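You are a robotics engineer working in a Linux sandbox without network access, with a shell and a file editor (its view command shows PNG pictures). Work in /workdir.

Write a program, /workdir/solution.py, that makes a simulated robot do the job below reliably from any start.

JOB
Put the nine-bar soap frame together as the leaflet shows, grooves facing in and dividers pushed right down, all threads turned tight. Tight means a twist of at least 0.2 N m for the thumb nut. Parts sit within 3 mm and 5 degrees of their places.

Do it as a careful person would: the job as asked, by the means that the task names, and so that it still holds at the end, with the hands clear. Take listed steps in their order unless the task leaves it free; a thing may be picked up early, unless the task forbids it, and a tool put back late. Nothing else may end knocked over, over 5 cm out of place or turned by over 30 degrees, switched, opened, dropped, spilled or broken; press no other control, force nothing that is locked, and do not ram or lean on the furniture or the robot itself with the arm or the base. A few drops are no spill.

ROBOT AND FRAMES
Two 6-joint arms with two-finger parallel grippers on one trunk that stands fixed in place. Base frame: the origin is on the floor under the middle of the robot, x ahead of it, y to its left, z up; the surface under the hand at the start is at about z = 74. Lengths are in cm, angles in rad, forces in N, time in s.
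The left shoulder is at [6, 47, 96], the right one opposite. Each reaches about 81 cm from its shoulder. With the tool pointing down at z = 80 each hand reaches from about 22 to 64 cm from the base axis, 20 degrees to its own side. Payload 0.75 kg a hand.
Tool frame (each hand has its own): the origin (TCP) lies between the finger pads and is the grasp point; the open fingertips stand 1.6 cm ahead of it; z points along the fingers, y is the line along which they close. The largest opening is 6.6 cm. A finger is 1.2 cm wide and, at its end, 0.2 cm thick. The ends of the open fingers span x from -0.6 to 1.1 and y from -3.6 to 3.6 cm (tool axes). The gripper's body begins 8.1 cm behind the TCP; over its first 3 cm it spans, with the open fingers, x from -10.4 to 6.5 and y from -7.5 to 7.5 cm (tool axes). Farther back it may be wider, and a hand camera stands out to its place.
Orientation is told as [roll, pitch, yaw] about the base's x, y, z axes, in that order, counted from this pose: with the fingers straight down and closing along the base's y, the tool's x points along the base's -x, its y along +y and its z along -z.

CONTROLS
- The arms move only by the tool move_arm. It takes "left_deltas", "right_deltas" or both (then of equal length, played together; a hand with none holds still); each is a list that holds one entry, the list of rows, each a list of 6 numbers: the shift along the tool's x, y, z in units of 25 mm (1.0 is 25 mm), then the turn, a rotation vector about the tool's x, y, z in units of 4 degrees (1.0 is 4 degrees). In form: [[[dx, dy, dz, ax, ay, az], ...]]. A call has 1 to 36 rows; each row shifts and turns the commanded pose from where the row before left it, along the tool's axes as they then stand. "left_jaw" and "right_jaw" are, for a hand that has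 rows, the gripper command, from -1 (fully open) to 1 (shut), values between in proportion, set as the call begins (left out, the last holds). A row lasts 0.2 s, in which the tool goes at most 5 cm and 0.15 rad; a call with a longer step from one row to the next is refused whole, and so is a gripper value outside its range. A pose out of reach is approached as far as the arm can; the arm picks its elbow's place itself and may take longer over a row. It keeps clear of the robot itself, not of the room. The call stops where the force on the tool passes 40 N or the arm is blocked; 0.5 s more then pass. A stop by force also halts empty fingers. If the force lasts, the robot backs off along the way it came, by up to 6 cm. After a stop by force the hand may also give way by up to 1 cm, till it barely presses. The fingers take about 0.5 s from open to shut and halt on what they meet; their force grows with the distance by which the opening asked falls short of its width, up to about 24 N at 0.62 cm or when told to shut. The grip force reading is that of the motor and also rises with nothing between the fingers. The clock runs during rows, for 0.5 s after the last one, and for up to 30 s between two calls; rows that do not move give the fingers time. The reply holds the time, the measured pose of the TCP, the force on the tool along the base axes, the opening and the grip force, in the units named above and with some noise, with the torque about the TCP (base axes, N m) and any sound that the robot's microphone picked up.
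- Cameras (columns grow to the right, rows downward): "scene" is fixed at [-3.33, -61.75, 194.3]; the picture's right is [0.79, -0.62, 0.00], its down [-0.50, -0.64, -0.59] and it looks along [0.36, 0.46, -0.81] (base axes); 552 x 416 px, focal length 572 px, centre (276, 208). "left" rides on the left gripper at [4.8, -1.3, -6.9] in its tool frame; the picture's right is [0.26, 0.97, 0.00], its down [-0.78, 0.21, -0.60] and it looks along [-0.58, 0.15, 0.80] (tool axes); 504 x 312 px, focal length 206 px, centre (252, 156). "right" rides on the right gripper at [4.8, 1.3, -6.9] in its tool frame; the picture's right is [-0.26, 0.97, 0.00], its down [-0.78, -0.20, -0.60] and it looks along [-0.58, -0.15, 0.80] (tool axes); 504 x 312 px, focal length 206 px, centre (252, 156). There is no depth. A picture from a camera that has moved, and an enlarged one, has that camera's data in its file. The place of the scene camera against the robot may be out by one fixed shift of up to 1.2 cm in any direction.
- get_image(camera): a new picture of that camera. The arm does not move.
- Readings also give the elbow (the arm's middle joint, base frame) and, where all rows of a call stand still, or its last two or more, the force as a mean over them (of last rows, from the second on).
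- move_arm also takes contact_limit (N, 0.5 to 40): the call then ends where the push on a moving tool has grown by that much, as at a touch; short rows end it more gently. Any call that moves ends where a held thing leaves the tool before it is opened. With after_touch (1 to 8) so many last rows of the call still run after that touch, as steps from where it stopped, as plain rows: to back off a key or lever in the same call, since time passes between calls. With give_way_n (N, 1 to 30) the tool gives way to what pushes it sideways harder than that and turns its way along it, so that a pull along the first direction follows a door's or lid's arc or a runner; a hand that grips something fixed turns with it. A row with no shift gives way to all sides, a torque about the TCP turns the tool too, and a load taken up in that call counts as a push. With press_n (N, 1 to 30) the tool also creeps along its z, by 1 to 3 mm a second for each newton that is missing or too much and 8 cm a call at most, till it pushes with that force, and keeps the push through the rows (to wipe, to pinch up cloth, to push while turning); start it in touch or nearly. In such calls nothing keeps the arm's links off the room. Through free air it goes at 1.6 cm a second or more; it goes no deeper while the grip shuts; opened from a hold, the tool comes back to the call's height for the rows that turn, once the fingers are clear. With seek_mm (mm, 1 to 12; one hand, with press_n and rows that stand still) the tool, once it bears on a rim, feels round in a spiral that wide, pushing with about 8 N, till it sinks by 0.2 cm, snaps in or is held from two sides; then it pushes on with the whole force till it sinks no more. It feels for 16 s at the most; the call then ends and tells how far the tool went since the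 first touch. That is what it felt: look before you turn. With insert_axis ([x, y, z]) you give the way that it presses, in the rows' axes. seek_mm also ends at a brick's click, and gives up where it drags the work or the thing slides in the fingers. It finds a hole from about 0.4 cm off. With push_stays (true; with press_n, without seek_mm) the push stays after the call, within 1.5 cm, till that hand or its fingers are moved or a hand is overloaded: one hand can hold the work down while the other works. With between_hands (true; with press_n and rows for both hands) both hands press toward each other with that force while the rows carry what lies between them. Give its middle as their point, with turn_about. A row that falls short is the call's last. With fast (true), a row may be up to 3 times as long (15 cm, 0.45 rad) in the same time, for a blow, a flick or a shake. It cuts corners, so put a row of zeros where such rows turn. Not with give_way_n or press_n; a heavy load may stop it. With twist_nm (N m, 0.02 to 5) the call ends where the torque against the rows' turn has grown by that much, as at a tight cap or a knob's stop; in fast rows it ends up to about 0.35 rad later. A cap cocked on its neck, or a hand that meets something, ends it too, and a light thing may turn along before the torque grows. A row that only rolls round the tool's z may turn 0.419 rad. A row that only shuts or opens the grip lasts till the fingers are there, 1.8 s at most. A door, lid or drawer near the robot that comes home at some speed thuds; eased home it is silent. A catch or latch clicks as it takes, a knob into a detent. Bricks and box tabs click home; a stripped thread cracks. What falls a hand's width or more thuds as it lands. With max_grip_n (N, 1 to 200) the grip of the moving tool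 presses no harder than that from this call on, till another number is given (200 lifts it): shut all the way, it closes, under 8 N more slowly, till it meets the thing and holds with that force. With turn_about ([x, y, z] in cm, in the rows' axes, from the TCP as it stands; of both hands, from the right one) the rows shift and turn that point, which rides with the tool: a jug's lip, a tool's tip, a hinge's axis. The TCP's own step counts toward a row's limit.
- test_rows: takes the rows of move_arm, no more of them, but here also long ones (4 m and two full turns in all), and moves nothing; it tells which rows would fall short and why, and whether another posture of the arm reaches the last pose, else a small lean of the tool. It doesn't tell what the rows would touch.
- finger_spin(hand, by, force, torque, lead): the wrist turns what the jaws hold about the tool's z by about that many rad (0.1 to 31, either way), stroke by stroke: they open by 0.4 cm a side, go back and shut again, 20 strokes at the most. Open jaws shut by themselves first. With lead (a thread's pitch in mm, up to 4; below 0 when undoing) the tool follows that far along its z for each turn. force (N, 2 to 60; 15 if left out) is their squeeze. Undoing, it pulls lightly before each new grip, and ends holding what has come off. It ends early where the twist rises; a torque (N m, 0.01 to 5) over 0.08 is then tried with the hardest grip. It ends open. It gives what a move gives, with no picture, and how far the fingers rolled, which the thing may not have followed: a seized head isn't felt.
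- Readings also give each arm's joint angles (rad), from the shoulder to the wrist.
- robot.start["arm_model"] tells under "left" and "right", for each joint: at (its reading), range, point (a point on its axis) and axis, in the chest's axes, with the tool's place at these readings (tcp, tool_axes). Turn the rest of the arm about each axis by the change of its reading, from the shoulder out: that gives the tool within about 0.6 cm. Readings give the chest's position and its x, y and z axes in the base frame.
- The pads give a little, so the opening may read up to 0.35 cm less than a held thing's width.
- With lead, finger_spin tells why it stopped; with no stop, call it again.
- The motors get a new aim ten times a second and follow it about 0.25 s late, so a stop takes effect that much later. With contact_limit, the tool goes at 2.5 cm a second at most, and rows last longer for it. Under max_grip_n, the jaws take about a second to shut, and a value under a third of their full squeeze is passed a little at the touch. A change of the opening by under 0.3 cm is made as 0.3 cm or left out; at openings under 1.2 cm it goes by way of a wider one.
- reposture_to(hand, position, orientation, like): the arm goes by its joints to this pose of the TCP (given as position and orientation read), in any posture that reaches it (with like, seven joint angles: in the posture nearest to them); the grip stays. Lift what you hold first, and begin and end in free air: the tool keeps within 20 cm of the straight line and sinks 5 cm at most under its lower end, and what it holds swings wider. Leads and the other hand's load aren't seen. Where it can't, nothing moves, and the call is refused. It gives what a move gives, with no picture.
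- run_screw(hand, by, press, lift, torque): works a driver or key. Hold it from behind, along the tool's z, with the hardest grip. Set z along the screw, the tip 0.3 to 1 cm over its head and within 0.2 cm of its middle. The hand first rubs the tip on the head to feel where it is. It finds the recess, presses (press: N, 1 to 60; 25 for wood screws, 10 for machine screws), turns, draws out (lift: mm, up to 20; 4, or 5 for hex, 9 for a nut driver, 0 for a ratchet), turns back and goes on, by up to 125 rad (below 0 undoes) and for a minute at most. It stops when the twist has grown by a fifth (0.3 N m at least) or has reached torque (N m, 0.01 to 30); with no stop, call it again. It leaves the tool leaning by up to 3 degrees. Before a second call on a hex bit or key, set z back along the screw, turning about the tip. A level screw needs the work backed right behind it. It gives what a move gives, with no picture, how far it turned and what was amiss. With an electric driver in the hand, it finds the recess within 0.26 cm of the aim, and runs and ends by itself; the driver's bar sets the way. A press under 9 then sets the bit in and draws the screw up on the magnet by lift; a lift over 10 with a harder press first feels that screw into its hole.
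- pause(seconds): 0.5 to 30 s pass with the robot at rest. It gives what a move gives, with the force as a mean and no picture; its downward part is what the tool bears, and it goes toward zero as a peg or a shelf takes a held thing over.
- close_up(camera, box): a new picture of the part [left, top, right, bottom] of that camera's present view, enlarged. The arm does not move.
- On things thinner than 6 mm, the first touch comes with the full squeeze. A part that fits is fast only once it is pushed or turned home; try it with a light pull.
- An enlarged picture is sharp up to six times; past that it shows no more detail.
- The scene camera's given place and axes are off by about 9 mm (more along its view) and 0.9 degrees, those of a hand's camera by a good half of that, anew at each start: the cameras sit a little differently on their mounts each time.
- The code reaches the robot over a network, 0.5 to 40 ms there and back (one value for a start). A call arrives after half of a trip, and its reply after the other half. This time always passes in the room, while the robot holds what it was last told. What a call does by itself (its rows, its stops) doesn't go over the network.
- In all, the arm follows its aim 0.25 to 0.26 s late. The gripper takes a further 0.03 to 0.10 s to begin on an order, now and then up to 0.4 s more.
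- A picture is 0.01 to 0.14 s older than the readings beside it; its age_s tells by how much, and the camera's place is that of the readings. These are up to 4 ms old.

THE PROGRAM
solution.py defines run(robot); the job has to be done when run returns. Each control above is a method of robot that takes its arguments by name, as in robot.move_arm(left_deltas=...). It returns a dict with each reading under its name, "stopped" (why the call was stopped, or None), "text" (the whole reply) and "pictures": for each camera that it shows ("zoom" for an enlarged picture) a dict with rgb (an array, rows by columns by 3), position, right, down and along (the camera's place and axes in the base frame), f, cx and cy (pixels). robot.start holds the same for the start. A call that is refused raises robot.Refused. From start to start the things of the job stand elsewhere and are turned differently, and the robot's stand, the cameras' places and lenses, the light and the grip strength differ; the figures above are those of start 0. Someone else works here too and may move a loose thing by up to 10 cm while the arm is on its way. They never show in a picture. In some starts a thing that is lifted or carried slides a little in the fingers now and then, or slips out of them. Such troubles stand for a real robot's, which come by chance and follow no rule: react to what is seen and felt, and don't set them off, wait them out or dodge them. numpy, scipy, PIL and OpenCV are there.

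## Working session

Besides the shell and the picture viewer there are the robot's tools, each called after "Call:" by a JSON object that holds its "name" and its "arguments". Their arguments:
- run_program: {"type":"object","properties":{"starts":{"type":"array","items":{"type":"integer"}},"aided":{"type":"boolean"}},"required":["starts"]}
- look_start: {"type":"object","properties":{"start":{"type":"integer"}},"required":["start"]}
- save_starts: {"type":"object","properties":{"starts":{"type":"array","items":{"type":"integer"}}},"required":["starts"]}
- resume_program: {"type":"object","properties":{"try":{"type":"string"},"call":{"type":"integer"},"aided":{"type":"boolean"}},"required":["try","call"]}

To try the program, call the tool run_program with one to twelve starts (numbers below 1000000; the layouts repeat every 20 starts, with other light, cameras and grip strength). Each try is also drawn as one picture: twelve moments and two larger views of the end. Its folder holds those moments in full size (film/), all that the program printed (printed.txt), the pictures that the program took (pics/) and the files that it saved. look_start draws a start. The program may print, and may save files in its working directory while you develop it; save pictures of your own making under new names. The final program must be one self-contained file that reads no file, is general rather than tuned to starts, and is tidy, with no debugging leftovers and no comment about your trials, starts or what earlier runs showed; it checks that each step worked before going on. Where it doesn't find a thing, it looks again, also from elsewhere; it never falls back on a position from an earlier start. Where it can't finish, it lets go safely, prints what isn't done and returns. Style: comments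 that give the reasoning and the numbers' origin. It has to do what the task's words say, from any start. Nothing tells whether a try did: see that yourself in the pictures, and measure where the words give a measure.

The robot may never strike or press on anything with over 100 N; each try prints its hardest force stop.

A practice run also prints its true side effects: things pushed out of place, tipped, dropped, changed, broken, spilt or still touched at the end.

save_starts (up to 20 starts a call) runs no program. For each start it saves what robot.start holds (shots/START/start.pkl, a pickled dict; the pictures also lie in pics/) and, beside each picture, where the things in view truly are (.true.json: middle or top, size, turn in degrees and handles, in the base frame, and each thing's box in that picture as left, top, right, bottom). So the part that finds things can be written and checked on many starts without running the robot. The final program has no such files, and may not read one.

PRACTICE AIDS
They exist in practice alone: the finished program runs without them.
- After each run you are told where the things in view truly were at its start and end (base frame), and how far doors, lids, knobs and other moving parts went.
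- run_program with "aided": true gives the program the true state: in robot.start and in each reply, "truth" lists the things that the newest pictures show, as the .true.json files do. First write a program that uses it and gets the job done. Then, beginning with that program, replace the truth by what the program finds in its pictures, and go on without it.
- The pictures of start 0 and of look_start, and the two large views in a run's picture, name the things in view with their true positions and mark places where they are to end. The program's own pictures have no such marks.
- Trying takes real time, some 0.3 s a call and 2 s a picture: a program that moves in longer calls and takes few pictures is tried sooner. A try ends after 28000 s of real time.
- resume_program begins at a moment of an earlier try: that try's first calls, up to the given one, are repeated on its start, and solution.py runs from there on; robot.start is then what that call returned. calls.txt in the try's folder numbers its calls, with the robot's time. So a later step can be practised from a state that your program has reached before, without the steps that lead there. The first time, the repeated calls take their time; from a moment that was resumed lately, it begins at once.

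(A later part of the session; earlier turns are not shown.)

```bash
cd /workdir && cat src/g_grasp.py src/h_hands.py
```

```text
# ---------------------------------------------------------------------------------------------
# Grips, and the places where the parts belong
# ---------------------------------------------------------------------------------------------

TIP = 1.55          # the fingertips, where the V-shaped fingers bear, lie this far ahead of the TCP
TIP_X = 0.35        # and the middle of their edge this far toward the camera

# Seats in the base's frame. Each wall's grooves (its +y) face the middle.
SEATS = {
    'side': [flat(0, -8.05, 1.6), flat(0, 8.05, 1.6, np.pi)],
    'end': [flat(10.45, 0, 1.6, np.pi / 2), flat(-10.45, 0, 1.6, -np.pi / 2)],
    'long divider': [flat(0, y, 2.0) for y in span(2.55)],
    'cross divider': [flat(x, 0, 2.0, np.pi / 2) for x in span(3.35)],
    'bar': [flat(0, y, 6.2) for y in span(8.05)],
    'nut': [flat(x, y, 7.4) for x in span(11.8) for y in span(8.05)]}


# How far over its seat a part's foot meets the posts, grooves or studs that guide it.
ENTRY = {'side': 4.6, 'end': 4.6, 'long divider': 4.2, 'cross divider': 4.2, 'bar': 2.6, 'nut': 1.4}
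# Where a part can stand on the frame, as it is by then, to be passed from one arm to the other.
RELAYS = {'side': [flat(0, y, 2.0, yaw) for y in (0, 3, -3) for yaw in (0, np.pi)],
          'end': [flat(0, y, 2.0, yaw * DEG) for yaw in (0, 40, 140, 180, 220, 320) for y in ((0,) if yaw % 180 else (0, 3, -3))],
          'bar': [flat(0, y, 6.2) for y in (0, 3, -3)],
          'nut': [flat(x, y, 7.4) for x in (0, 4, -4, 7, -7) for y in span(8.05)]}


def alike(kind, T):
    """The poses in which a part looks and works the same as in this one, without turning it over."""
    count = {'side': 1, 'end': 1, 'nut': 12}.get(kind, 2)
    return [T @ flat(0, 0, 0, 2 * np.pi * k / count) for k in range(count)]


class Grip:
    """A way to hold a part: the hand's pose in the part's frame, the width held, and how awkward it is."""

    def __init__(self, tip, toward, closing, lean, width, cost):
        axes = np.array([np.cross(closing, toward), closing, toward]).T @ turn(Y * lean)
        # Leaning lowers one corner of the fingertips' edge, which is 1.2 cm wide.
        self.T = pose(tip - 0.6 * abs(np.sin(lean)) * toward - axes @ (TIP_X, 0, TIP), axes)
        self.toward, self.width, self.cost = toward, width, cost + (lean / (15 * DEG)) ** 2
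        self.opening = min(width + 1.4, WIDEST)

    def as_measured(self, T):
        grip = copy.copy(self)
        grip.T = T
        return grip

    def bodies(self, by, width):
        """Hand and fingers in the part's frame, so many cm short of the grip and open to a width."""
        T = self.backed(by)
        return [Body('hand', T), Body('finger+', T @ pose(width / 2 * Y)), Body('finger-', T @ pose(-width / 2 * Y))]

    def backed(self, by):
        """The hand's pose so many cm short of the grip."""
        return shifted(self.T, -by * self.toward)


def make_grips(kind):
    length, thick, tall = SHAPES[kind].size
    leans = np.array([0, 8, -8, 16, -16, 23, -23, 30, -30]) * DEG
    grips = []
    if kind == 'nut':
        for angle, lean in itertools.product(np.arange(15, 360, 30) * DEG, np.r_[leans, np.array([40, -40, 50, -50]) * DEG]):
            grips.append(Grip(0.55 * Z, -Z, turn(Z * angle) @ Y, lean, 2.6, 0))
    elif kind == 'base':
        for sx, sy, flip, lean in itertools.product((1, -1), (1, -1), (1, -1), leans):
            grips += [Grip(np.array([11.8 * sx, 7.83 * sy, 4.5]), -Z, flip * Y, lean, 3.04, 0),
                      Grip(np.array([11.8 * sx, 7.1 * sy, 4.5]), -Z, flip * X, lean, 1.41, 0)]
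        grips = [grip for grip in grips if gap(grip.bodies(0.0, grip.width + 0.8), [Body('base')]) > 0.25]
    else:
        offsets = [s for s in np.arange(-9, 10) if abs(s) < length / 2 - 1.8]
        for s, lean, flip in itertools.product(offsets, leans, (1, -1)):
            # Far from the middle, the part's weight turns it between the fingertips.
            cost = (s / 3.0) ** 2
            grips.append(Grip(np.array([s, 0, 0.25 if kind == 'bar' else tall - 1.9]), -Z, flip * Y, lean, thick, cost))
            if kind == 'bar':
                # Where a bar leans on something, the lower finger has less room over the table.
                grips.append(Grip(np.array([s, 0, 0.68]), -Z, flip * Y, lean, thick, cost + 2.0))
                # And the hand may have no room to lean all the way with it.
                for R in [turn(X * roll * DEG) for roll in (13, -13) if abs(s) <= 5 and abs(lean) < 0.3]:
                    grips.append(Grip(np.array([s, 0, 0.5]), R @ -Z, R @ Y * flip, lean, thick + 0.1, cost + 3.0))
            # A part that lies on its side is taken edge to edge. It turns more easily there, being thin.
            for side in (1, -1) if abs(s) <= 4 else ():
                depth = thick / 2 - min(0.2 + 0.1 * thick, 0.6 * thick)
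                grips.append(Grip(np.array([s, side * depth, tall / 2]), side * Y, flip * Z, lean, tall, 3 * cost))
    return sorted(grips, key=lambda grip: grip.cost)


GRIPS = {kind: make_grips(kind) for kind in (*SEATS, 'base')}
# Poses in the air, between the arms, at which a part that lay on its side can change hands.
MEETINGS = {kind: [flat(x, y, TABLE_Z + 22, yaw) @ rolled(kind, roll) for x, y, yaw, roll in itertools.product(
    (30, 36), (0, 8, -8), np.arange(0, 360, 30) * DEG, (45 * DEG, -45 * DEG))] for kind in SEATS}


# ---------------------------------------------------------------------------------------------
# Handling: choosing grips, taking parts, passing them on, setting them down
# ---------------------------------------------------------------------------------------------

NUDGED = doubt((0.12, 0.12, 0.02), (0.2, 0.1, 0.5))     # a thing at rest may have been brushed against
SHOVED = doubt((0.8, 0.8, 0.05), (3.0, 0.3, 4.0))        # or pushed; a plate may lean over in its slot
LEVEL = np.array([1, 1, 0, 0, 0, 1])
IN_HAND = doubt((0.04, 0.02, 0.04), (1.5, 1.0, 0.5))    # about the fingertips; a plate rocks between them
SLID = doubt((0.5, 0.05, 0.5), (4.0, 8.0, 2.0))
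DOUBTFUL = 0.62     # with less support than this, a wider search is worth trying

Plan = collections.namedtuple('Plan', 'cost part arm grip start goal', defaults=[None] * 5)
NO_PLAN = Plan(np.inf)


def fingertips(arm):
    return arm.hand.T @ pose((TIP_X, 0, TIP))


def level_frame(body):
    return flat(*body.middle, yaw_of(body.T))


def strain(arm, T):
    """How badly a hand pose suits the arm: 0 well within reach, infinite out of it. What went wrong before counts too."""
    q = arm.joints_for(T)
    if arm.margin(q) < 0.06:
        return np.inf
    failed = sum(np.exp(-np.sum((step_between(T, U) / doubt(3.0, 15.0)) ** 2)) for U in arm.failures)
    return (max(0.95 - q[2], 0) / 0.2) ** 2 + 0.03 * q[5] ** 2 + 3.0 * failed


class Hands(Finder):
    def holder(self, part):
        return next((arm for arm in self.arms if arm.held is part), None)

    def slack_of(self, body):
        """How little and how much a body may have moved unnoticed, and in which frame that is told."""
        if self.holder(body):
            return IN_HAND, SLID, fingertips(self.holder(body))
        return (0.3 * NUDGED * LEVEL, SHOVED * LEVEL, body.T) if body is self.base else (NUDGED, SHOVED, level_frame(body))

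    def judge(self, views, body, first=1.0):
        """Finds a body that may have moved a little or, failing that, more. Gives its support, or None if it isn't seen.

        The base is checked in the same way each time, since all the work is aimed by it.
        """
        base, before = self.base, self.belief.saved()

        def attempt(slacks):
            self.belief.restore(before)
            for thing, slack in slacks.items():
                self.belief.loosen(thing, slack, frame=self.slack_of(thing)[2])
            return self.fit(views, list(slacks)), slacks, self.belief.saved()

        def worth(seen):
            return sum(own.share + own.weakest for own in seen.values())

        seen, slacks, state = attempt({thing: first * self.slack_of(thing)[0] for thing in (base, body)})
        for thing in list(slacks):
            if thing in seen and seen[thing].worth < DOUBTFUL + 0.1 and (thing is body or seen[thing].count > 60):
                wider = attempt(slacks | {thing: self.slack_of(thing)[1]})
                if wider[0].keys() == seen.keys() and worth(wider[0]) > worth(seen) + 0.15:
                    self.note('wider', thing, np.array(seen[thing]), np.array(wider[0][thing]))
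                    seen, slacks, state = wider
        self.belief.restore(state if body not in seen or seen[body].share >= FITTING else before)
        self.note('judged', {thing: np.array(own) for thing, own in seen.items()})
        if body is not base and base in seen and seen[base].count > 150 and seen[base].share < 0.4:
            raise Lost(base)
        return seen[body] if body in seen and seen[body].share >= FITTING else None

    def shown(self, camera, points):
        """Those of the points that are in a camera's view and not behind an arm."""
        lens = self.lenses[camera]
        pixels = lens.project(points)
        depth = apply(inverse(camera.T), points)[:, 2]
        arms = [body for arm in self.arms for body in (arm.fingers if arm.camera is camera else arm.bodies)]
        return points[lens.inside(pixels) & (depth > 2.0) & (lens.cast(pixels, arms)[0] > depth - 0.3)]

    def pictures_of(self, body):
        """A close picture of a body and what lies round and under it, from every camera that sees it."""
        own, views = body.shape.points, []
        points = apply(body.T, np.vstack([own, own + np.sign(own - body.shape.middle) * (1.5, 1.0, 0) - 3.0 * Z]))
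        for camera in self.cameras:
            shown = self.shown(camera, points)
            views += filter(None, [self.picture(camera, shown)] if len(shown) > 0.05 * len(points) else [])
        for view in views:
            view.stance = self.stance()
        return views

    def measure(self, body, first=1.0):
        return self.judge(self.pictures_of(body), body, first)

    def find_in_hand(self, arm):
        """Tries every way in which a part can have turned or slid between the fingertips, against all cameras."""
        part, pivot = arm.held, Body('carrier', pose((TIP_X, 0, TIP)), arm.hand)
        around = pivot.at + (part.shape.size[0] / 2 + 2) * np.r_[np.eye(3), -np.eye(3)]
        views = [self.picture(camera) for camera in (arm.camera, self.other(arm).camera)] + [self.picture(self.scene_camera, around)]
        part.hand_to(pivot)
        steps, trials = grid((2.0, 0.4), 0, (1.6, 0.4), 0, (7.5 * DEG, 1.5 * DEG), 0), []
        for angle in np.arange(-60, 61, 15) * DEG:
            pivot.local = pose((TIP_X, 0, TIP), turn(Y * angle))
            merits = self.merits([view for view in views if view], [part], pivot, steps, 0.25)
            trials.append((merits.max(), pivot.local @ step_pose(steps[merits.argmax()])))
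        self.note('in hand', np.array([trial[0] for trial in trials]))
        merit, found = max(trials, key=lambda trial: trial[0])
        pivot.local = found if merit > 0.3 else pose((TIP_X, 0, TIP))
        part.hand_to(arm.hand)
        self.belief.reset(part, 0.5 * SLID, fingertips(arm))

    def measure_held(self, arm, first=1.0):
        part = arm.held
        self.check_hold(arm)
        seen = self.measure(part, first)
        if not seen or seen.worth < DOUBTFUL:
            before = self.belief.saved()
            self.find_in_hand(arm)
            again = self.measure(part, 0.0)
            if not seen and not again:
                raise Lost(part)
            if not again or seen and again.worth < seen.worth + 0.05:
                self.belief.restore(before)
        arm.grip = arm.grip.as_measured(inverse(part.local))

    def room(self, arm, part, T, grip):
        """How much room the hand has when it comes to this grip on a part that is at T, or leaves it."""
        others = [body for body in self.obstacles if body is not part and body not in self.other(arm).bodies]
        return min(arm.gap_at(arm.joints_for(T @ U), others, grip.opening, loaded=False) for U in (grip.T, grip.backed(2.5)))

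    def grips_at(self, arm, part, T):
        """The cost of each of a part's grips that the arm can reach, and lift, with the part at T."""
        costs = {}
        for grip in [arm.grip] if arm.held is part else GRIPS[part.kind]:
            U = T @ grip.T
            cost = strain(arm, U) if U[2, 2] < -0.5 else np.inf
            if cost < np.inf:
                cost += 0.3 * strain(arm, shifted(U, 5 * Z))
            if cost < np.inf:
                costs[grip] = cost
        return costs

    def cheapest(self, starts, goals, arms):
        """The best plan to bring one of some (part, pose) starts to one of the goals, with one grip."""
        plans, sample_part = [], starts[0][0]
        for arm in [arm for arm in arms if self.holder(sample_part) in (None, arm)]:
            ends = [(U, self.grips_at(arm, sample_part, U)) for goal in goals for U in alike(sample_part.kind, goal)]
            for part, T in starts if any(costs for _, costs in ends) else ():
                for grip, cost in ({arm.grip: 0.0} if arm.held is part else self.grips_at(arm, part, T)).items():
                    plans += [Plan(grip.cost + cost + costs[grip], part, arm, grip, T, U) for U, costs in ends if grip in costs]
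        rooms = {}

        def room(plan, T):
            if (plan.arm, plan.grip, id(T)) not in rooms:
                rooms[plan.arm, plan.grip, id(T)] = self.room(plan.arm, plan.part, T, plan.grip)
            return rooms[plan.arm, plan.grip, id(T)]

        # Where nothing else will do, a fingertip may come to rest on what lies next to the part.
        for least, extra in ((0.1, 0.0), (-0.15, 5.0)):
            for plan in sorted(plans, key=cost_of):
                if (plan.arm.held is plan.part or room(plan, plan.start) > least) and room(plan, plan.goal) > 0.1:
                    return plan._replace(cost=plan.cost + extra)
        return NO_PLAN

    def meeting(self, part, goals):
        """A plan to lift a lying part and one to take it over in the air, with a grip that suits one of the goals."""
        options = []
        for giver in [arm for arm in self.arms if self.holder(part) in (None, arm)]:
            taker = self.other(giver)
            lifts = {giver.grip: 0.0} if giver.held is part else self.grips_at(giver, part, part.T)
            lifts = list(itertools.islice((grip for grip in sorted(lifts, key=lambda grip: grip.cost + lifts[grip])
                                           if giver.held is part or self.room(giver, part, part.T, grip) > -0.1), 16))
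            onward = {}
            for U in [U for goal in goals for U in alike(part.kind, goal)] if lifts else ():
                for grip, cost in self.grips_at(taker, part, U).items():
                    onward[grip] = min(cost + grip.cost, onward.get(grip, np.inf))
            for T in MEETINGS[part.kind] if onward else ():
                gives = [(grip.cost + strain(giver, T @ grip.T), grip) for grip in lifts if (T @ grip.T)[2, 2] < -0.3]
                takes = self.grips_at(taker, part, T) if min(gives, key=cost_of, default=NO_PLAN)[0] < np.inf else {}
                options += [(first + takes[grip] + onward[grip], giver, lift, grip, T)
                            for first, lift in gives if first < np.inf for grip in takes if grip in onward]
        apart = {}
        for cost, giver, lift, grip, T in sorted(options, key=cost_of):
            taker, stages = self.other(giver), ((0.0, grip.opening), (3.0, WIDEST))
            if (lift, grip) not in apart:
                apart[lift, grip] = all(gap(lift.bodies(0.0, lift.opening), grip.bodies(*stage)) > 0.8 for stage in stages)
            with posed([(giver, giver.joints_for(T @ lift.T), lift.opening)] if apart[lift, grip] else []):
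                if apart[lift, grip] and all(taker.gap_at(taker.joints_for(T @ grip.backed(by)), giver.bodies, opening) > 0.7
                                             for by, opening in stages):
                    return Plan(cost, part, giver, lift, part.T, T), grip
        return NO_PLAN, None

    def faces_right_way(self, part, view):
        """Whether a wall's grooves are on the side where its model has them; if not, the model is turned round."""
        T, scores = part.T, []
        for U in (T @ HALF_TURN, T):
            part.put(U)
            hits, count = self.tally([view], [part])
            scores.append(hits[0] - 0.5 * count[0])
        self.note('grooves', scores)
        if scores[0] > scores[1] + 3:
            part.put(T @ HALF_TURN)
            self.belief.reset(part, NUDGED)
        return scores[0] <= scores[1] + 3

    def reach_for(self, arm, part, grip):
        """Brings the open fingers round a part, looking at it twice on the way."""
        planned, arm.goal = self.room(arm, part, part.T, grip), part.T @ grip.T
        self.travel(arm, arm.within_reach(part.T @ grip.backed(6.5)), {arm: WIDEST})
        for height in (3.2, 3.0):
            if not self.judge([self.picture(arm.camera)], part) and not self.measure(part):
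                raise Lost(part)
            if self.room(arm, part, part.T, grip) < min(planned, 0.15) - 0.1 or arm.margin(arm.joints_for(part.T @ grip.T)) < 0.02:
                raise Trouble(f'the {part.kind} lies otherwise than it seemed from afar')
            if height > 3.0 and part.kind in WALLS and not self.holder(part):
                if not self.faces_right_way(part, self.picture(arm.camera)):
                    raise Trouble(f'the {part.kind} has its grooves on the other side')
            self.line(arm, part.T @ grip.backed(height), widths={arm: WIDEST if height > 3.0 else grip.opening})
        self.settle(arm, part.T @ grip.backed(3.0), 0.2)
        self.line(arm, part.T @ grip.T, 1.0)
        self.settle(arm, part.T @ grip.T)
        if grip.width > 10 * part.shape.size[1]:
            # A divider that lies flat is only 3 mm high: the fingertips have to rest on the table.
            self.line(arm, part.T @ grip.backed(-0.5), 0.5)

    def shut_on(self, arm, part, grip):
        self.jaws(arm, 0.0)
        self.note('shut', part.kind, arm.width, show(inverse(part.T @ grip.T) @ arm.hand.T))
        if not -0.35 < arm.width - grip.width < 0.3 or arm.width < 0.1:
            raise Trouble(f'the fingers shut to {arm.width:.1f} cm on the {part.kind}, which is {grip.width:.1f} cm thick')

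    def take_hold(self, arm, part, grip):
        """From now on the part rides with the hand. The fingers have centred it and turned it square to them."""
        miss = step_between(part.T @ grip.T @ pose((TIP_X, 0, TIP)), fingertips(arm)) * (1, 0, 1, 0, 1, 0)
        part.parent, arm.held, arm.grip, arm.hold = arm.hand, part, grip, arm.width
        part.local = inverse(grip.T @ pose((TIP_X, 0, TIP)) @ step_pose(miss) @ pose((-TIP_X, 0, -TIP)))
        self.belief.reset(part, doubt((0.1, 0.04, 0.1), (2.0, 1.5, 1.0)), fingertips(arm))

    def pick(self, plan):
        arm, part = plan.arm, plan.part
        if arm.held is not part:
            self.reach_for(arm, part, plan.grip)
            self.shut_on(arm, part, plan.grip)
            height = 6.0 if part.parent is self.base else 3.5
            self.take_hold(arm, part, plan.grip)
            self.line(arm, arm.within_reach(shifted(arm.hand.T, height * Z)), 1.0)
        self.check_hold(arm)

    def has_slipped(self, arm):
        """Fingers that have lost their part shut further. A nut that turns from its corners to its flats takes 0.2 cm."""
        return arm.held and arm.width < max(arm.hold - 0.5, 0.08)

    def check_hold(self, arm):
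        if self.has_slipped(arm):
            raise Lost(arm.held)

    def back_off(self, arm, opening, way=Z):
        """Opens the fingers a little, draws the hand clear and opens them fully."""
        self.jaws(arm, opening)
        self.line(arm, arm.within_reach(shifted(arm.hand.T, 3.0 * way)), 1.0)
        self.line(arm, arm.within_reach(shifted(arm.hand.T, 4.0 * way)), widths={arm: WIDEST})

    def let_go(self, arm, parent):
        part, arm.held = arm.held, None
        part.hand_to(parent)
        self.back_off(arm, arm.grip.opening)

    def hand_over(self, plan, goals):
        """Carries the held part to the meeting place, sees how it hangs by then, and has the other hand take it."""
        giver, taker, part = plan.arm, self.other(plan.arm), plan.part
        self.travel(giver, plan.goal @ inverse(part.local))
        self.stand_by(taker, part.corners, [giver.hand.T])
        self.measure_held(giver)
        plan, grip = self.meeting(part, goals)
        if plan is NO_PLAN:
            raise Trouble(f'the {part.kind} hangs so that the other hand cannot take it')
        self.note('handover', giver.name, round(plan.cost, 1), show(plan.grip.T), show(grip.T), show(plan.goal))
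        self.travel(giver, plan.goal @ inverse(part.local))
        self.reach_for(taker, part, grip)
        self.check_hold(giver)
        self.shut_on(taker, part, grip)
        away = -part.T[:3, :3] @ giver.grip.toward
        self.take_hold(taker, part, grip)
        giver.held = None
        self.back_off(giver, giver.grip.opening, away)
        self.park(giver)
        self.check_hold(taker)

    def stand_by(self, arm, points, working):
        """Places an arm's camera where it sees these points past the other arm, which is to work at the given poses."""
        other, target = self.other(arm), points.mean(0)
        ghosts = []
        for T in [*working, other.within_reach(shifted(working[-1], 7.0 * Z))]:
            with posed([(other, other.joints_for(T), WIDEST)]):
                ghosts += [Body(body.kind, body.T) for body in other.bodies]
        lens = copy.copy(self.lenses[arm.camera])

        def worth(T):
            lens.camera = Body('camera', T @ arm.camera.local)
            depth = apply(inverse(lens.camera.T), points)[:, 2]
            pixels = lens.project(points)
            own = [Body(finger.kind, T @ finger.local) for finger in arm.fingers]
            shown = lens.cast(pixels, ghosts[:len(other.bodies)] + own)[0] > depth
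            return np.mean(shown & lens.inside(pixels)) - depth.mean() / 100

        straight = np.arctan2(*(target - arm.mount.at)[1::-1])
        options = [(worth(arm.hand.T) + 0.12, None)] if arm.gap_at(arm.q, ghosts, table=False) > 2.0 else []
        for off, (distance, dip) in itertools.product((0, 0.5, -0.5, 1.0, -1.0), ((22, 42), (30, 40), (40, 38))):
            T = self.vantage(arm, target, distance, [sight(straight + off, dip * DEG)], ghosts)
            if T is not None:
                options.append((worth(T), T))
        for score, T in sorted(options, key=lambda option: -option[0]):
            path = T is not None and self.clear_way(arm, T, CLEARANCES[:1])
            self.note('stand by', arm.name, round(score, 2), T is None or bool(path))
            if path:
                self.follow({arm: path}, {arm: WIDEST})
            if path or T is None:
                return
        self.park(arm)

    def carried_to(self, arm, T):
        """The hand's pose that brings the held part's foot to T. How a plate rocks between the fingers is left alone."""
        local = arm.held.local
        closing = local[1, :3] * np.sign(local[1, 1])
        rocked = np.arctan2(closing[2], closing[1]) * (arm.held.kind in PLATES and abs(closing[1]) > 0.9)
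        return T @ inverse(local @ pose(rotation=turn(X * rocked)))

    def put_down(self, arm, T, parent):
        """Stands the held part on a level spot."""
        part, arm.goal = arm.held, self.carried_to(arm, T)
        self.travel(arm, arm.within_reach(self.carried_to(arm, shifted(T, 3.0 * Z))))
        self.stand_by(self.other(arm), apply(T, part.shape.corners), [arm.hand.T, self.carried_to(arm, T)])
        self.measure_held(arm)
        self.line(arm, self.carried_to(arm, shifted(T, 0.8 * Z)), 1.0)
        self.settle(arm, self.carried_to(arm, shifted(T, 0.8 * Z)), 0.15)
        self.line(arm, self.carried_to(arm, shifted(T, -0.25 * Z)), 0.5)
        self.check_hold(arm)
        self.let_go(arm, parent)
        part.put(T)
        self.belief.reset(part, doubt((0.25, 0.25, 0.03), (0.5, 0.3, 2.0)), level_frame(part))
        if not self.measure(part):
            raise Lost(part)
        self.note('put down', part.kind, part.middle, truth_near(self, part))
```

```bash
cd /workdir && sed -n 1,300p src/i_job.py
```

```text
# ---------------------------------------------------------------------------------------------
# The job
# ---------------------------------------------------------------------------------------------

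ORDER = ('side', 'end', 'long divider', 'cross divider', 'bar', 'nut')
OVERHANGS = (1.0, 2.0, 3.0)     # how far the base may stand over the table's edge; from 3.7 cm on it tilts by a degree
NEAREST_WALL = 24.5
# Survey of each side: aimed at (x, y) on the table from this azimuth, dip and distance.
SURVEY = ((42, 42, 0.0, 70, 36), (46, 25, -0.5, 62, 36), (42, 0, -0.9, 55, 38), (40, 30, -2.2, 70, 34))
MOST_TRIES = 18      # clearing the base's way takes up to 8 steps; a step that fails counts twice
RELAY_COST = 4.0    # setting a part down and taking it anew counts as much as a lean of 30 degrees
EASY_REACH = 57.0   # level distance from a shoulder at which the hand can still point straight down
MOST_TURN = 26 * DEG    # the base is left facing about the way it did
PITCH = 0.1         # the studs' thread, from how far a nut sinks in a turn
MOST_TURNING = 55.0     # a nut that is dropped on runs down in about 40 rad
TIGHT = 0.2         # N m, as asked for
WRIST_FRICTION = 0.04   # N m, what the last joint reads while it spins a free nut


class Job(Hands):
    def __init__(self, robot):
        super().__init__(robot)
        self.seated = {kind: [None] * len(SEATS[kind]) for kind in ORDER}
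        self.tight, self.twists, self.surveys, self.first_yaw = [], {}, 0, None

    def loose(self, *kinds):
        return [part for part in self.all_of(*kinds) if part not in self.seated[part.kind]]

    def view_from(self, arm, target, azimuth, dip, distance):
        T = self.vantage(arm, target, distance, [sight(azimuth + off, dip * DEG) for off in (0, 0.3, -0.3, 0.6, -0.6)])
        if T is None:
            return []
        self.travel(arm, T, {arm: WIDEST})
        return [self.picture(arm.camera)]

    def survey(self):
        """Looks the table over for whatever is missing, each time from other sides."""
        turned, self.surveys = 0.7 * self.surveys, self.surveys + 1
        views = [self.picture(arm.camera) for arm in self.arms]
        for k, (x, y, azimuth, dip, distance) in enumerate(SURVEY):
            for arm in self.arms:
                views += self.view_from(arm, np.array([x, arm.side * y, TABLE_Z]), arm.side * (azimuth - turned), dip, distance)
            if k in (0, len(SURVEY) - 1):
                views.insert(0, self.picture(self.scene_camera))
        self.take_stock(views)
        self.note('found', self.missing())
        if self.missing(*FIXTURES):
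            raise Trouble(f'the {self.missing(*FIXTURES)[0]} is nowhere to be seen')
        if self.front is None:
            self.find_front(views)
            self.first_yaw, self.backdrop = yaw_of(self.base.T), [Body('floor', flat(self.front, 0, TABLE_Z))]
            # The leaflet stands behind the racks. Nothing has to be done there, so the arms simply keep out.
            racks = self.all_of('long rack', 'short rack')
            self.keep_off[0].put(flat(self.front, 0, TABLE_Z))
            self.keep_off += [Body('leaflet', flat(self.front + 41.0, np.mean([rack.at[1] for rack in racks]), TABLE_Z))]

    def review(self, views, near):
        """Checks the things round a spot against new pictures, and finds those anew that are no longer as they were."""
        def misfits(bodies, least):
            hits, count = self.tally(views, bodies)
            return count.sum() > least and hits.sum() < 0.5 * count.sum()

        self.take_in(views, self.things)
        for fixture in self.all_of(*FIXTURES):
            if norm(fixture.at - near) < 30 and misfits(self.with_load(fixture), 150):
                self.refind(views, fixture)
        for part in self.loose(*ORDER):
            if not self.holder(part) and gap([part], [Body('nut', pose(near))], enough=15.0) < 15 and misfits([part], 40):
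                self.note('gone', part)
                self.drop(part)
        self.take_stock(views)

    def relocate(self, lost):
        """Looks for a thing that isn't where it was, from close by and from several sides."""
        near, views = lost.middle * (1, 1, 0) + (TABLE_Z + 1) * Z, []
        if lost.kind in ORDER:
            self.seated[lost.kind] = [None if part is lost else part for part in self.seated[lost.kind]]
            self.drop(lost)
        arms = sorted(self.arms, key=lambda arm: (arm.held is not None, norm(arm.mount.at - near)))
        for arm, offs, distance in ((arms[0], (0.0, 1.2, -1.2), 29), (arms[1], (0.0,), 38), (arms[0], (2.4, -2.4), 33)):
            straight = np.arctan2(*(near - arm.mount.at)[1::-1])
            for off in offs if not arm.held else ():
                views += self.view_from(arm, near, straight + off, 65 if arm is arms[0] else 45, distance)
            self.park(arm)
            views += filter(None, [self.picture(self.scene_camera, near + 22 * np.array([X, Y, -X, -Y]))])
            self.review(views, near)
            self.note('relocated', lost, self.missing())
            if not self.missing(lost.kind):
                return

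    def way_of_base(self, T):
        """Stand-ins for the base along its straight way to a pose."""
        start = self.base.T
        turning = wrap(yaw_of(T) - yaw_of(start))
        return [Body('base', flat(*(start[:3, 3] + share * (T[:3, 3] - start[:3, 3])), yaw_of(start) + share * turning))
                for share in np.linspace(0, 1, int(norm(T[:3, 3] - start[:3, 3]) / 1.5) + 2)[1:]]

    def remoteness(self, T):
        """How awkward it would be to reach all seats with the base at a pose, on the scale of a grip's cost.

        Beyond EASY_REACH the hand has to lean, and can only do so along the part that it holds.
        A divider can't be set down on the way, so it falls to the arm on its rack's side.
        """
        total = 0.0
        for kind, seats in SEATS.items():
            racks = [rack for rack in self.all_of(*SLOTS) if kind == SLOTS[rack.kind][0][0]]
            arms = [min(self.arms, key=lambda arm: norm(arm.mount.at - rack.at)) for rack in racks] or self.arms
            for seat in seats:
                along, across = np.abs([apply(inverse(T @ seat), arm.mount.at)[:2] for arm in arms]).T
                if kind == 'nut':
                    along, across = np.hypot(along, across), 0 * across
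                short = along - np.sqrt(np.maximum(EASY_REACH ** 2 - across ** 2, 0)) + 3 * np.maximum(across - EASY_REACH, 0)
                total += (max(short.min(), 0) / (4.0 if kind == 'nut' else 5.7)) ** 2
        return total

    def place_for_base(self):
        """The best place at the table's front to which the base can slide, and the loose parts in its way."""
        base, square = self.base, yaw_of(self.base.T) - wrap(yaw_of(self.base.T), np.pi / 2)
        fixed = self.all_of(*SLOTS)
        room = min(gap([base], fixed) - 0.2, 0.9)
        places = []
        for y, off, overhang in itertools.product(base.at[1] + np.arange(-10, 11), np.arange(-25, 26, 5) * DEG, OVERHANGS):
            T = flat(0, y, TABLE_Z, square + off)
            T = shifted(T, (self.front - overhang - apply(T, base.shape.corners)[:, 0].min()) * X)
            # The open fingers need room between the nearest wall and the robot's own platform.
            T = shifted(T, max(NEAREST_WALL - min((T @ seat)[0, 3] for seat in SEATS['side'] + SEATS['end']), 0) * X)
            if abs(wrap(square + off - self.first_yaw)) < MOST_TURN:
                places.append((self.remoteness(T) + 4 * abs(off) + 0.1 * abs(y) + 1.0 * (overhang - OVERHANGS[0]), T))
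        best = self.remoteness(base.T) - 2.0, None, []
        for cost, T in sorted(places, key=cost_of):
            if cost < best[0] and gap([Body('base', T)], fixed) > room and gap(self.way_of_base(T), fixed) > room:
                in_way = [part for part in self.loose(*ORDER) if gap(self.way_of_base(T), [part], enough=1.5) < 1.2]
                cost += sum(0.5 if part.kind == 'nut' else 1.5 for part in in_way)
                best = min(best, (cost, T, in_way), key=cost_of)
        return best[1:]

    def free_spots(self, part, keep_clear):
        """Level places where a part can wait: in its rack, or on the strip of table before the racks."""
        spots, racks = [], self.all_of('long rack', 'short rack')
        for rack in racks:
            spots += [rack.T @ flat(0, y, RACK_BOARD) @ HALF_TURN for kind, y in SLOTS[rack.kind] if kind == part.kind]
            if part.kind == 'bar' and rack.kind == 'long rack':
                spots += [rack.T @ flat(0, y, 1.6) for y in (-10.2, -6.2)]
            if part.kind == 'nut':
                spots += [rack.T @ flat(x, -9.0, RACK_BOARD) for x in np.arange(-7.0, 8.0, 3.5)]
            if part.kind in ('bar', 'nut'):
                spots += [flat(self.front + 3.5, rack.at[1] + y, TABLE_Z, np.pi / 2) for y in np.arange(-12.0, 13.0, 3.0)
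                          if part.kind == 'nut' or abs(y) < 4]
        others = [body for body in self.things if body is not part and body not in racks] + keep_clear
        return [T for T in spots if gap([Body(part.kind, T)], others) > (2.0 if part.kind == 'nut' else 1.5) and (
            part.kind in PLATES or gap([Body(part.kind, shifted(T, 0.15 * Z))], racks) > (0.1 if T[2, 3] > TABLE_Z else 1.0))]

    def stow(self, part, keep_clear):
        """Takes a loose part out of the way."""
        spots = sorted(self.free_spots(part, keep_clear), key=lambda T: norm(T[:3, 3] - part.at))
        # A nut that the left arm can reach is best left on its side, as most nuts lie on the right.
        plan = self.cheapest([(part, part.T)], [T for T in spots if T[1, 3] > self.base.at[1]][:4], self.arms)
        if plan.cost > 4.0:
            plan = self.cheapest([(part, part.T)], spots[:6], self.arms)
        if plan is NO_PLAN:
            return self.turn_upright([part], spots)
        self.pick(plan)
        self.put_down(plan.arm, plan.goal, None)

    def lay_down(self, arm):
        """The last resort: lowers the held part onto the nearest free piece of table, however it hangs, and lets go."""
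        part, spots = arm.held, []
        lowest = pose(-np.r_[part.middle[:2], apply(part.T, part.shape.points)[:, 2].min()])
        for x, y, yaw in itertools.product(np.arange(4, 36, 3), np.arange(-54, 55, 3), np.arange(-90, 91, 45) * DEG):
            T = flat(self.front + x, y, TABLE_Z, yaw) @ lowest
            if apply(T, part.corners)[:, 0].min() > self.front + 2:
                spots.append((norm(apply(T, part.middle) - part.middle) + 5 * strain(arm, T @ arm.hand.T), T @ arm.hand.T))
        for cost, T in sorted(spots, key=cost_of):
            if cost < np.inf and arm.gap_at(arm.joints_for(T), self.obstacles, WIDEST, table=False) > 1.0:
                self.travel(arm, arm.within_reach(shifted(T, 4.0 * Z)))
                self.line(arm, T, 0.7)
                return self.let_go(arm, None)
        raise Trouble(f'there is no free place to put the {part.kind}')

    def turn_upright(self, parts, goals):
        """Passes a part that no single grip can bring to a goal from one hand to the other."""
        plan = min((self.meeting(part, goals)[0] for part in parts), key=cost_of)
        if plan is NO_PLAN and self.holder(parts[0]):
            self.lay_down(self.holder(parts[0]))
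            raise Lost(parts[0])
        if plan is NO_PLAN:
            raise Trouble(f'no hand can bring a {parts[0].kind} from where it lies to where it has to go')
        self.pick(plan)
        self.hand_over(plan, goals)

    def grips_to_pull(self, goal):
        """A grip on a corner post for each hand, good both where the base is and at the goal; None if there is none."""
        base, options = self.base, []
        for arm in self.arms:
            there = self.grips_at(arm, base, goal)
            own = [(grip.cost + cost + there[grip] + 0.1 * ((base.T @ grip.T)[:3, 3] @ (1, -arm.side, 0)), grip)
                   for grip, cost in self.grips_at(arm, base, base.T).items() if grip in there]
            options.append([(cost, grip) for cost, grip in sorted(own, key=cost_of)[:24]
                            if all(self.room(arm, base, T, grip) > 0.1 for T in (base.T, goal))])
        for pair in sorted(itertools.product(*options), key=lambda pair: pair[0][0] + pair[1][0]):
            if gap(*(grip.bodies(0.0, WIDEST) for _, grip in pair)) > 1.5:
                return {arm: grip for arm, (_, grip) in zip(self.arms, pair)}
        return None

    def pull_base(self, last_goal):
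        """Both hands take a corner post each and slide the base to the goal, or as far toward it as one grip allows."""
        base, (left, right) = self.base, self.arms
        for goal in [stage.T for stage in reversed(self.way_of_base(last_goal))]:
            grips = self.grips_to_pull(goal)
            if grips:
                break
        else:
            raise Trouble('the hands cannot both reach the posts of the base')
        for arm, grip in grips.items():
            T, arm.goal = base.T @ grip.backed(6.0), base.T @ grip.T
            if arm is left:
                self.travel(arm, T, {arm: WIDEST})
            else:
                path = self.clear_way(arm, T) or self.park(arm) and self.clear_way(arm, T)
                if not path:
                    raise Trouble('the right arm has no clear way to the base')
                self.follow({arm: path}, {arm: WIDEST})
            if not self.judge([self.picture(arm.camera)], base) and not self.measure(base):
                raise Lost(base)
        for arm, grip in grips.items():
            self.line(arm, base.T @ grip.backed(3.0), widths={arm: grip.opening + 0.4})
            self.settle(arm, base.T @ grip.backed(3.0), 0.2)
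        self.follow({arm: arm.path_to(base.T @ grip.T, 1.0) for arm, grip in grips.items()})
        for arm, grip in grips.items():
            self.settle(arm, base.T @ grip.T)
            self.shut_on(arm, base, grip)
        holds = {arm: inverse(base.T) @ arm.hand.T for arm in self.arms}
        ends = np.array([hold[:3, 3] for hold in holds.values()])
        # The arms give some 2 cm under the pull, so their aims go on beyond the goal by what is still missing.
        aimed, missing = np.r_[base.at[:2], yaw_of(base.T)], np.ones(3)
        for _ in range(5):
            missing = np.r_[(goal[:3, 3] - base.at)[:2], wrap(yaw_of(goal) - yaw_of(base.T))]
            self.note('pull', missing, [arm.width for arm in self.arms])
            if norm(missing * (1, 1, 15)) < 0.6:
                break
            way = [flat(x, y, TABLE_Z, yaw) for x, y, yaw in aimed + np.outer(eased(int(norm(missing * (1, 1, 15))) + 4), missing)]
            stopped = self.play({arm: [arm.joints_for(T @ holds[arm]) for T in way] for arm in self.arms}, rest=2)
            aimed = aimed + missing
            a, b = left.hand.at - right.hand.at, ends[0] - ends[1]
            T = flat(0, 0, TABLE_Z, np.arctan2(a[1], a[0]) - np.arctan2(b[1], b[0]))
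            base.put(shifted(T, ((left.hand.at + right.hand.at) / 2 - apply(T, ends.mean(0))) * (1, 1, 0)))
            if stopped or norm(aimed[:2] - base.at[:2]) > 7.0:
                break
        self.play({arm: list(np.linspace(arm.aim, arm.q, 4)) for arm in self.arms})
        self.play({arm: [] for arm in self.arms}, {arm: grip.opening + 0.4 for arm, grip in grips.items()}, rest=3)
        self.follow({arm: arm.path_to(shifted(arm.hand.T, 6.0 * Z), 1.0) for arm in self.arms})
        self.play({arm: [] for arm in self.arms}, {arm: WIDEST for arm in self.arms}, rest=2)
        self.belief.reset(base, doubt((0.5, 0.5, 0.01), (0.02, 0.02, 2.0)))
        if not self.measure(base):
            raise Lost(base)
        self.note('base at', base.at, yaw_of(base.T) / DEG)

    def off_seat(self, part, seat):
        """How far each end of a part's foot is from its place, in the seat's axes."""
        ends = np.array([X, -X]) * (part.shape.size[0] / 2 if part.kind != 'nut' else 0)
        return apply(inverse(self.base.T @ seat) @ part.T, ends) - ends

    def over(self, arm, seat, height):
        """The hand's pose at which the held part hangs so high over a seat."""
        return self.carried_to(arm, self.base.T @ pose(height * Z) @ seat)

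    def line_up(self, arm, seat):
        """Looks and corrects till the held part hangs level, 7 mm over its guides, and a new look changes nothing."""
        part, height = arm.held, ENTRY[arm.held.kind] + 0.7
        self.belief.loosen(self.base, NUDGED * (1, 1, 0, 0, 0, 0.5))
        for _ in range(4):
            before = self.off_seat(part, seat)
            self.measure_held(arm)
            miss = self.off_seat(part, seat)
            self.note('over', part.kind, miss.ravel())
            if arm.margin(arm.joints_for(self.over(arm, seat, 0))) < 0 or self.room(arm, part, self.base.T @ seat, arm.grip) < -0.2:
                raise Trouble(f'the {part.kind} has turned in the fingers so that it cannot be put in')
            if np.abs(miss - before)[:, :2].max() < 0.15 and np.abs(miss - height * Z).max() < 0.5:
                break
            self.line(arm, self.over(arm, seat, height), 1.0)

    def enter(self, arm, seat):
        """Lowers the held part past the chamfers of its guides. Gives whether both its ends are seen to be in."""
        part, entry = arm.held, ENTRY[arm.held.kind]
        inside = entry - (0.45 if part.kind == 'nut' else 0.9)
        # The joints stick and slip by a millimetre, so the part only starts down while the readings have it in line.
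        for _ in range(16):
            miss = self.off_seat(part, seat)
            self.note('servo', miss.ravel())
            height, in_line = miss[:, 2].min(), np.abs(miss[:, :2]).max() < 0.09
            if miss[:, 2].max() < inside:
                break
            aim = height - 0.5 if in_line or height < entry + 0.15 else entry + 0.4
            self.follow({arm: [arm.joints_for(self.over(arm, seat, aim))]})
        self.measure_held(arm, 2.5)
        miss = self.off_seat(part, seat)
        self.note('entered', miss.ravel())
        return miss[:, 2].max() < inside + 0.2 and np.ptp(miss[:, 2]) < 0.35 and np.abs(miss[:, :2]).max() < 0.3
```

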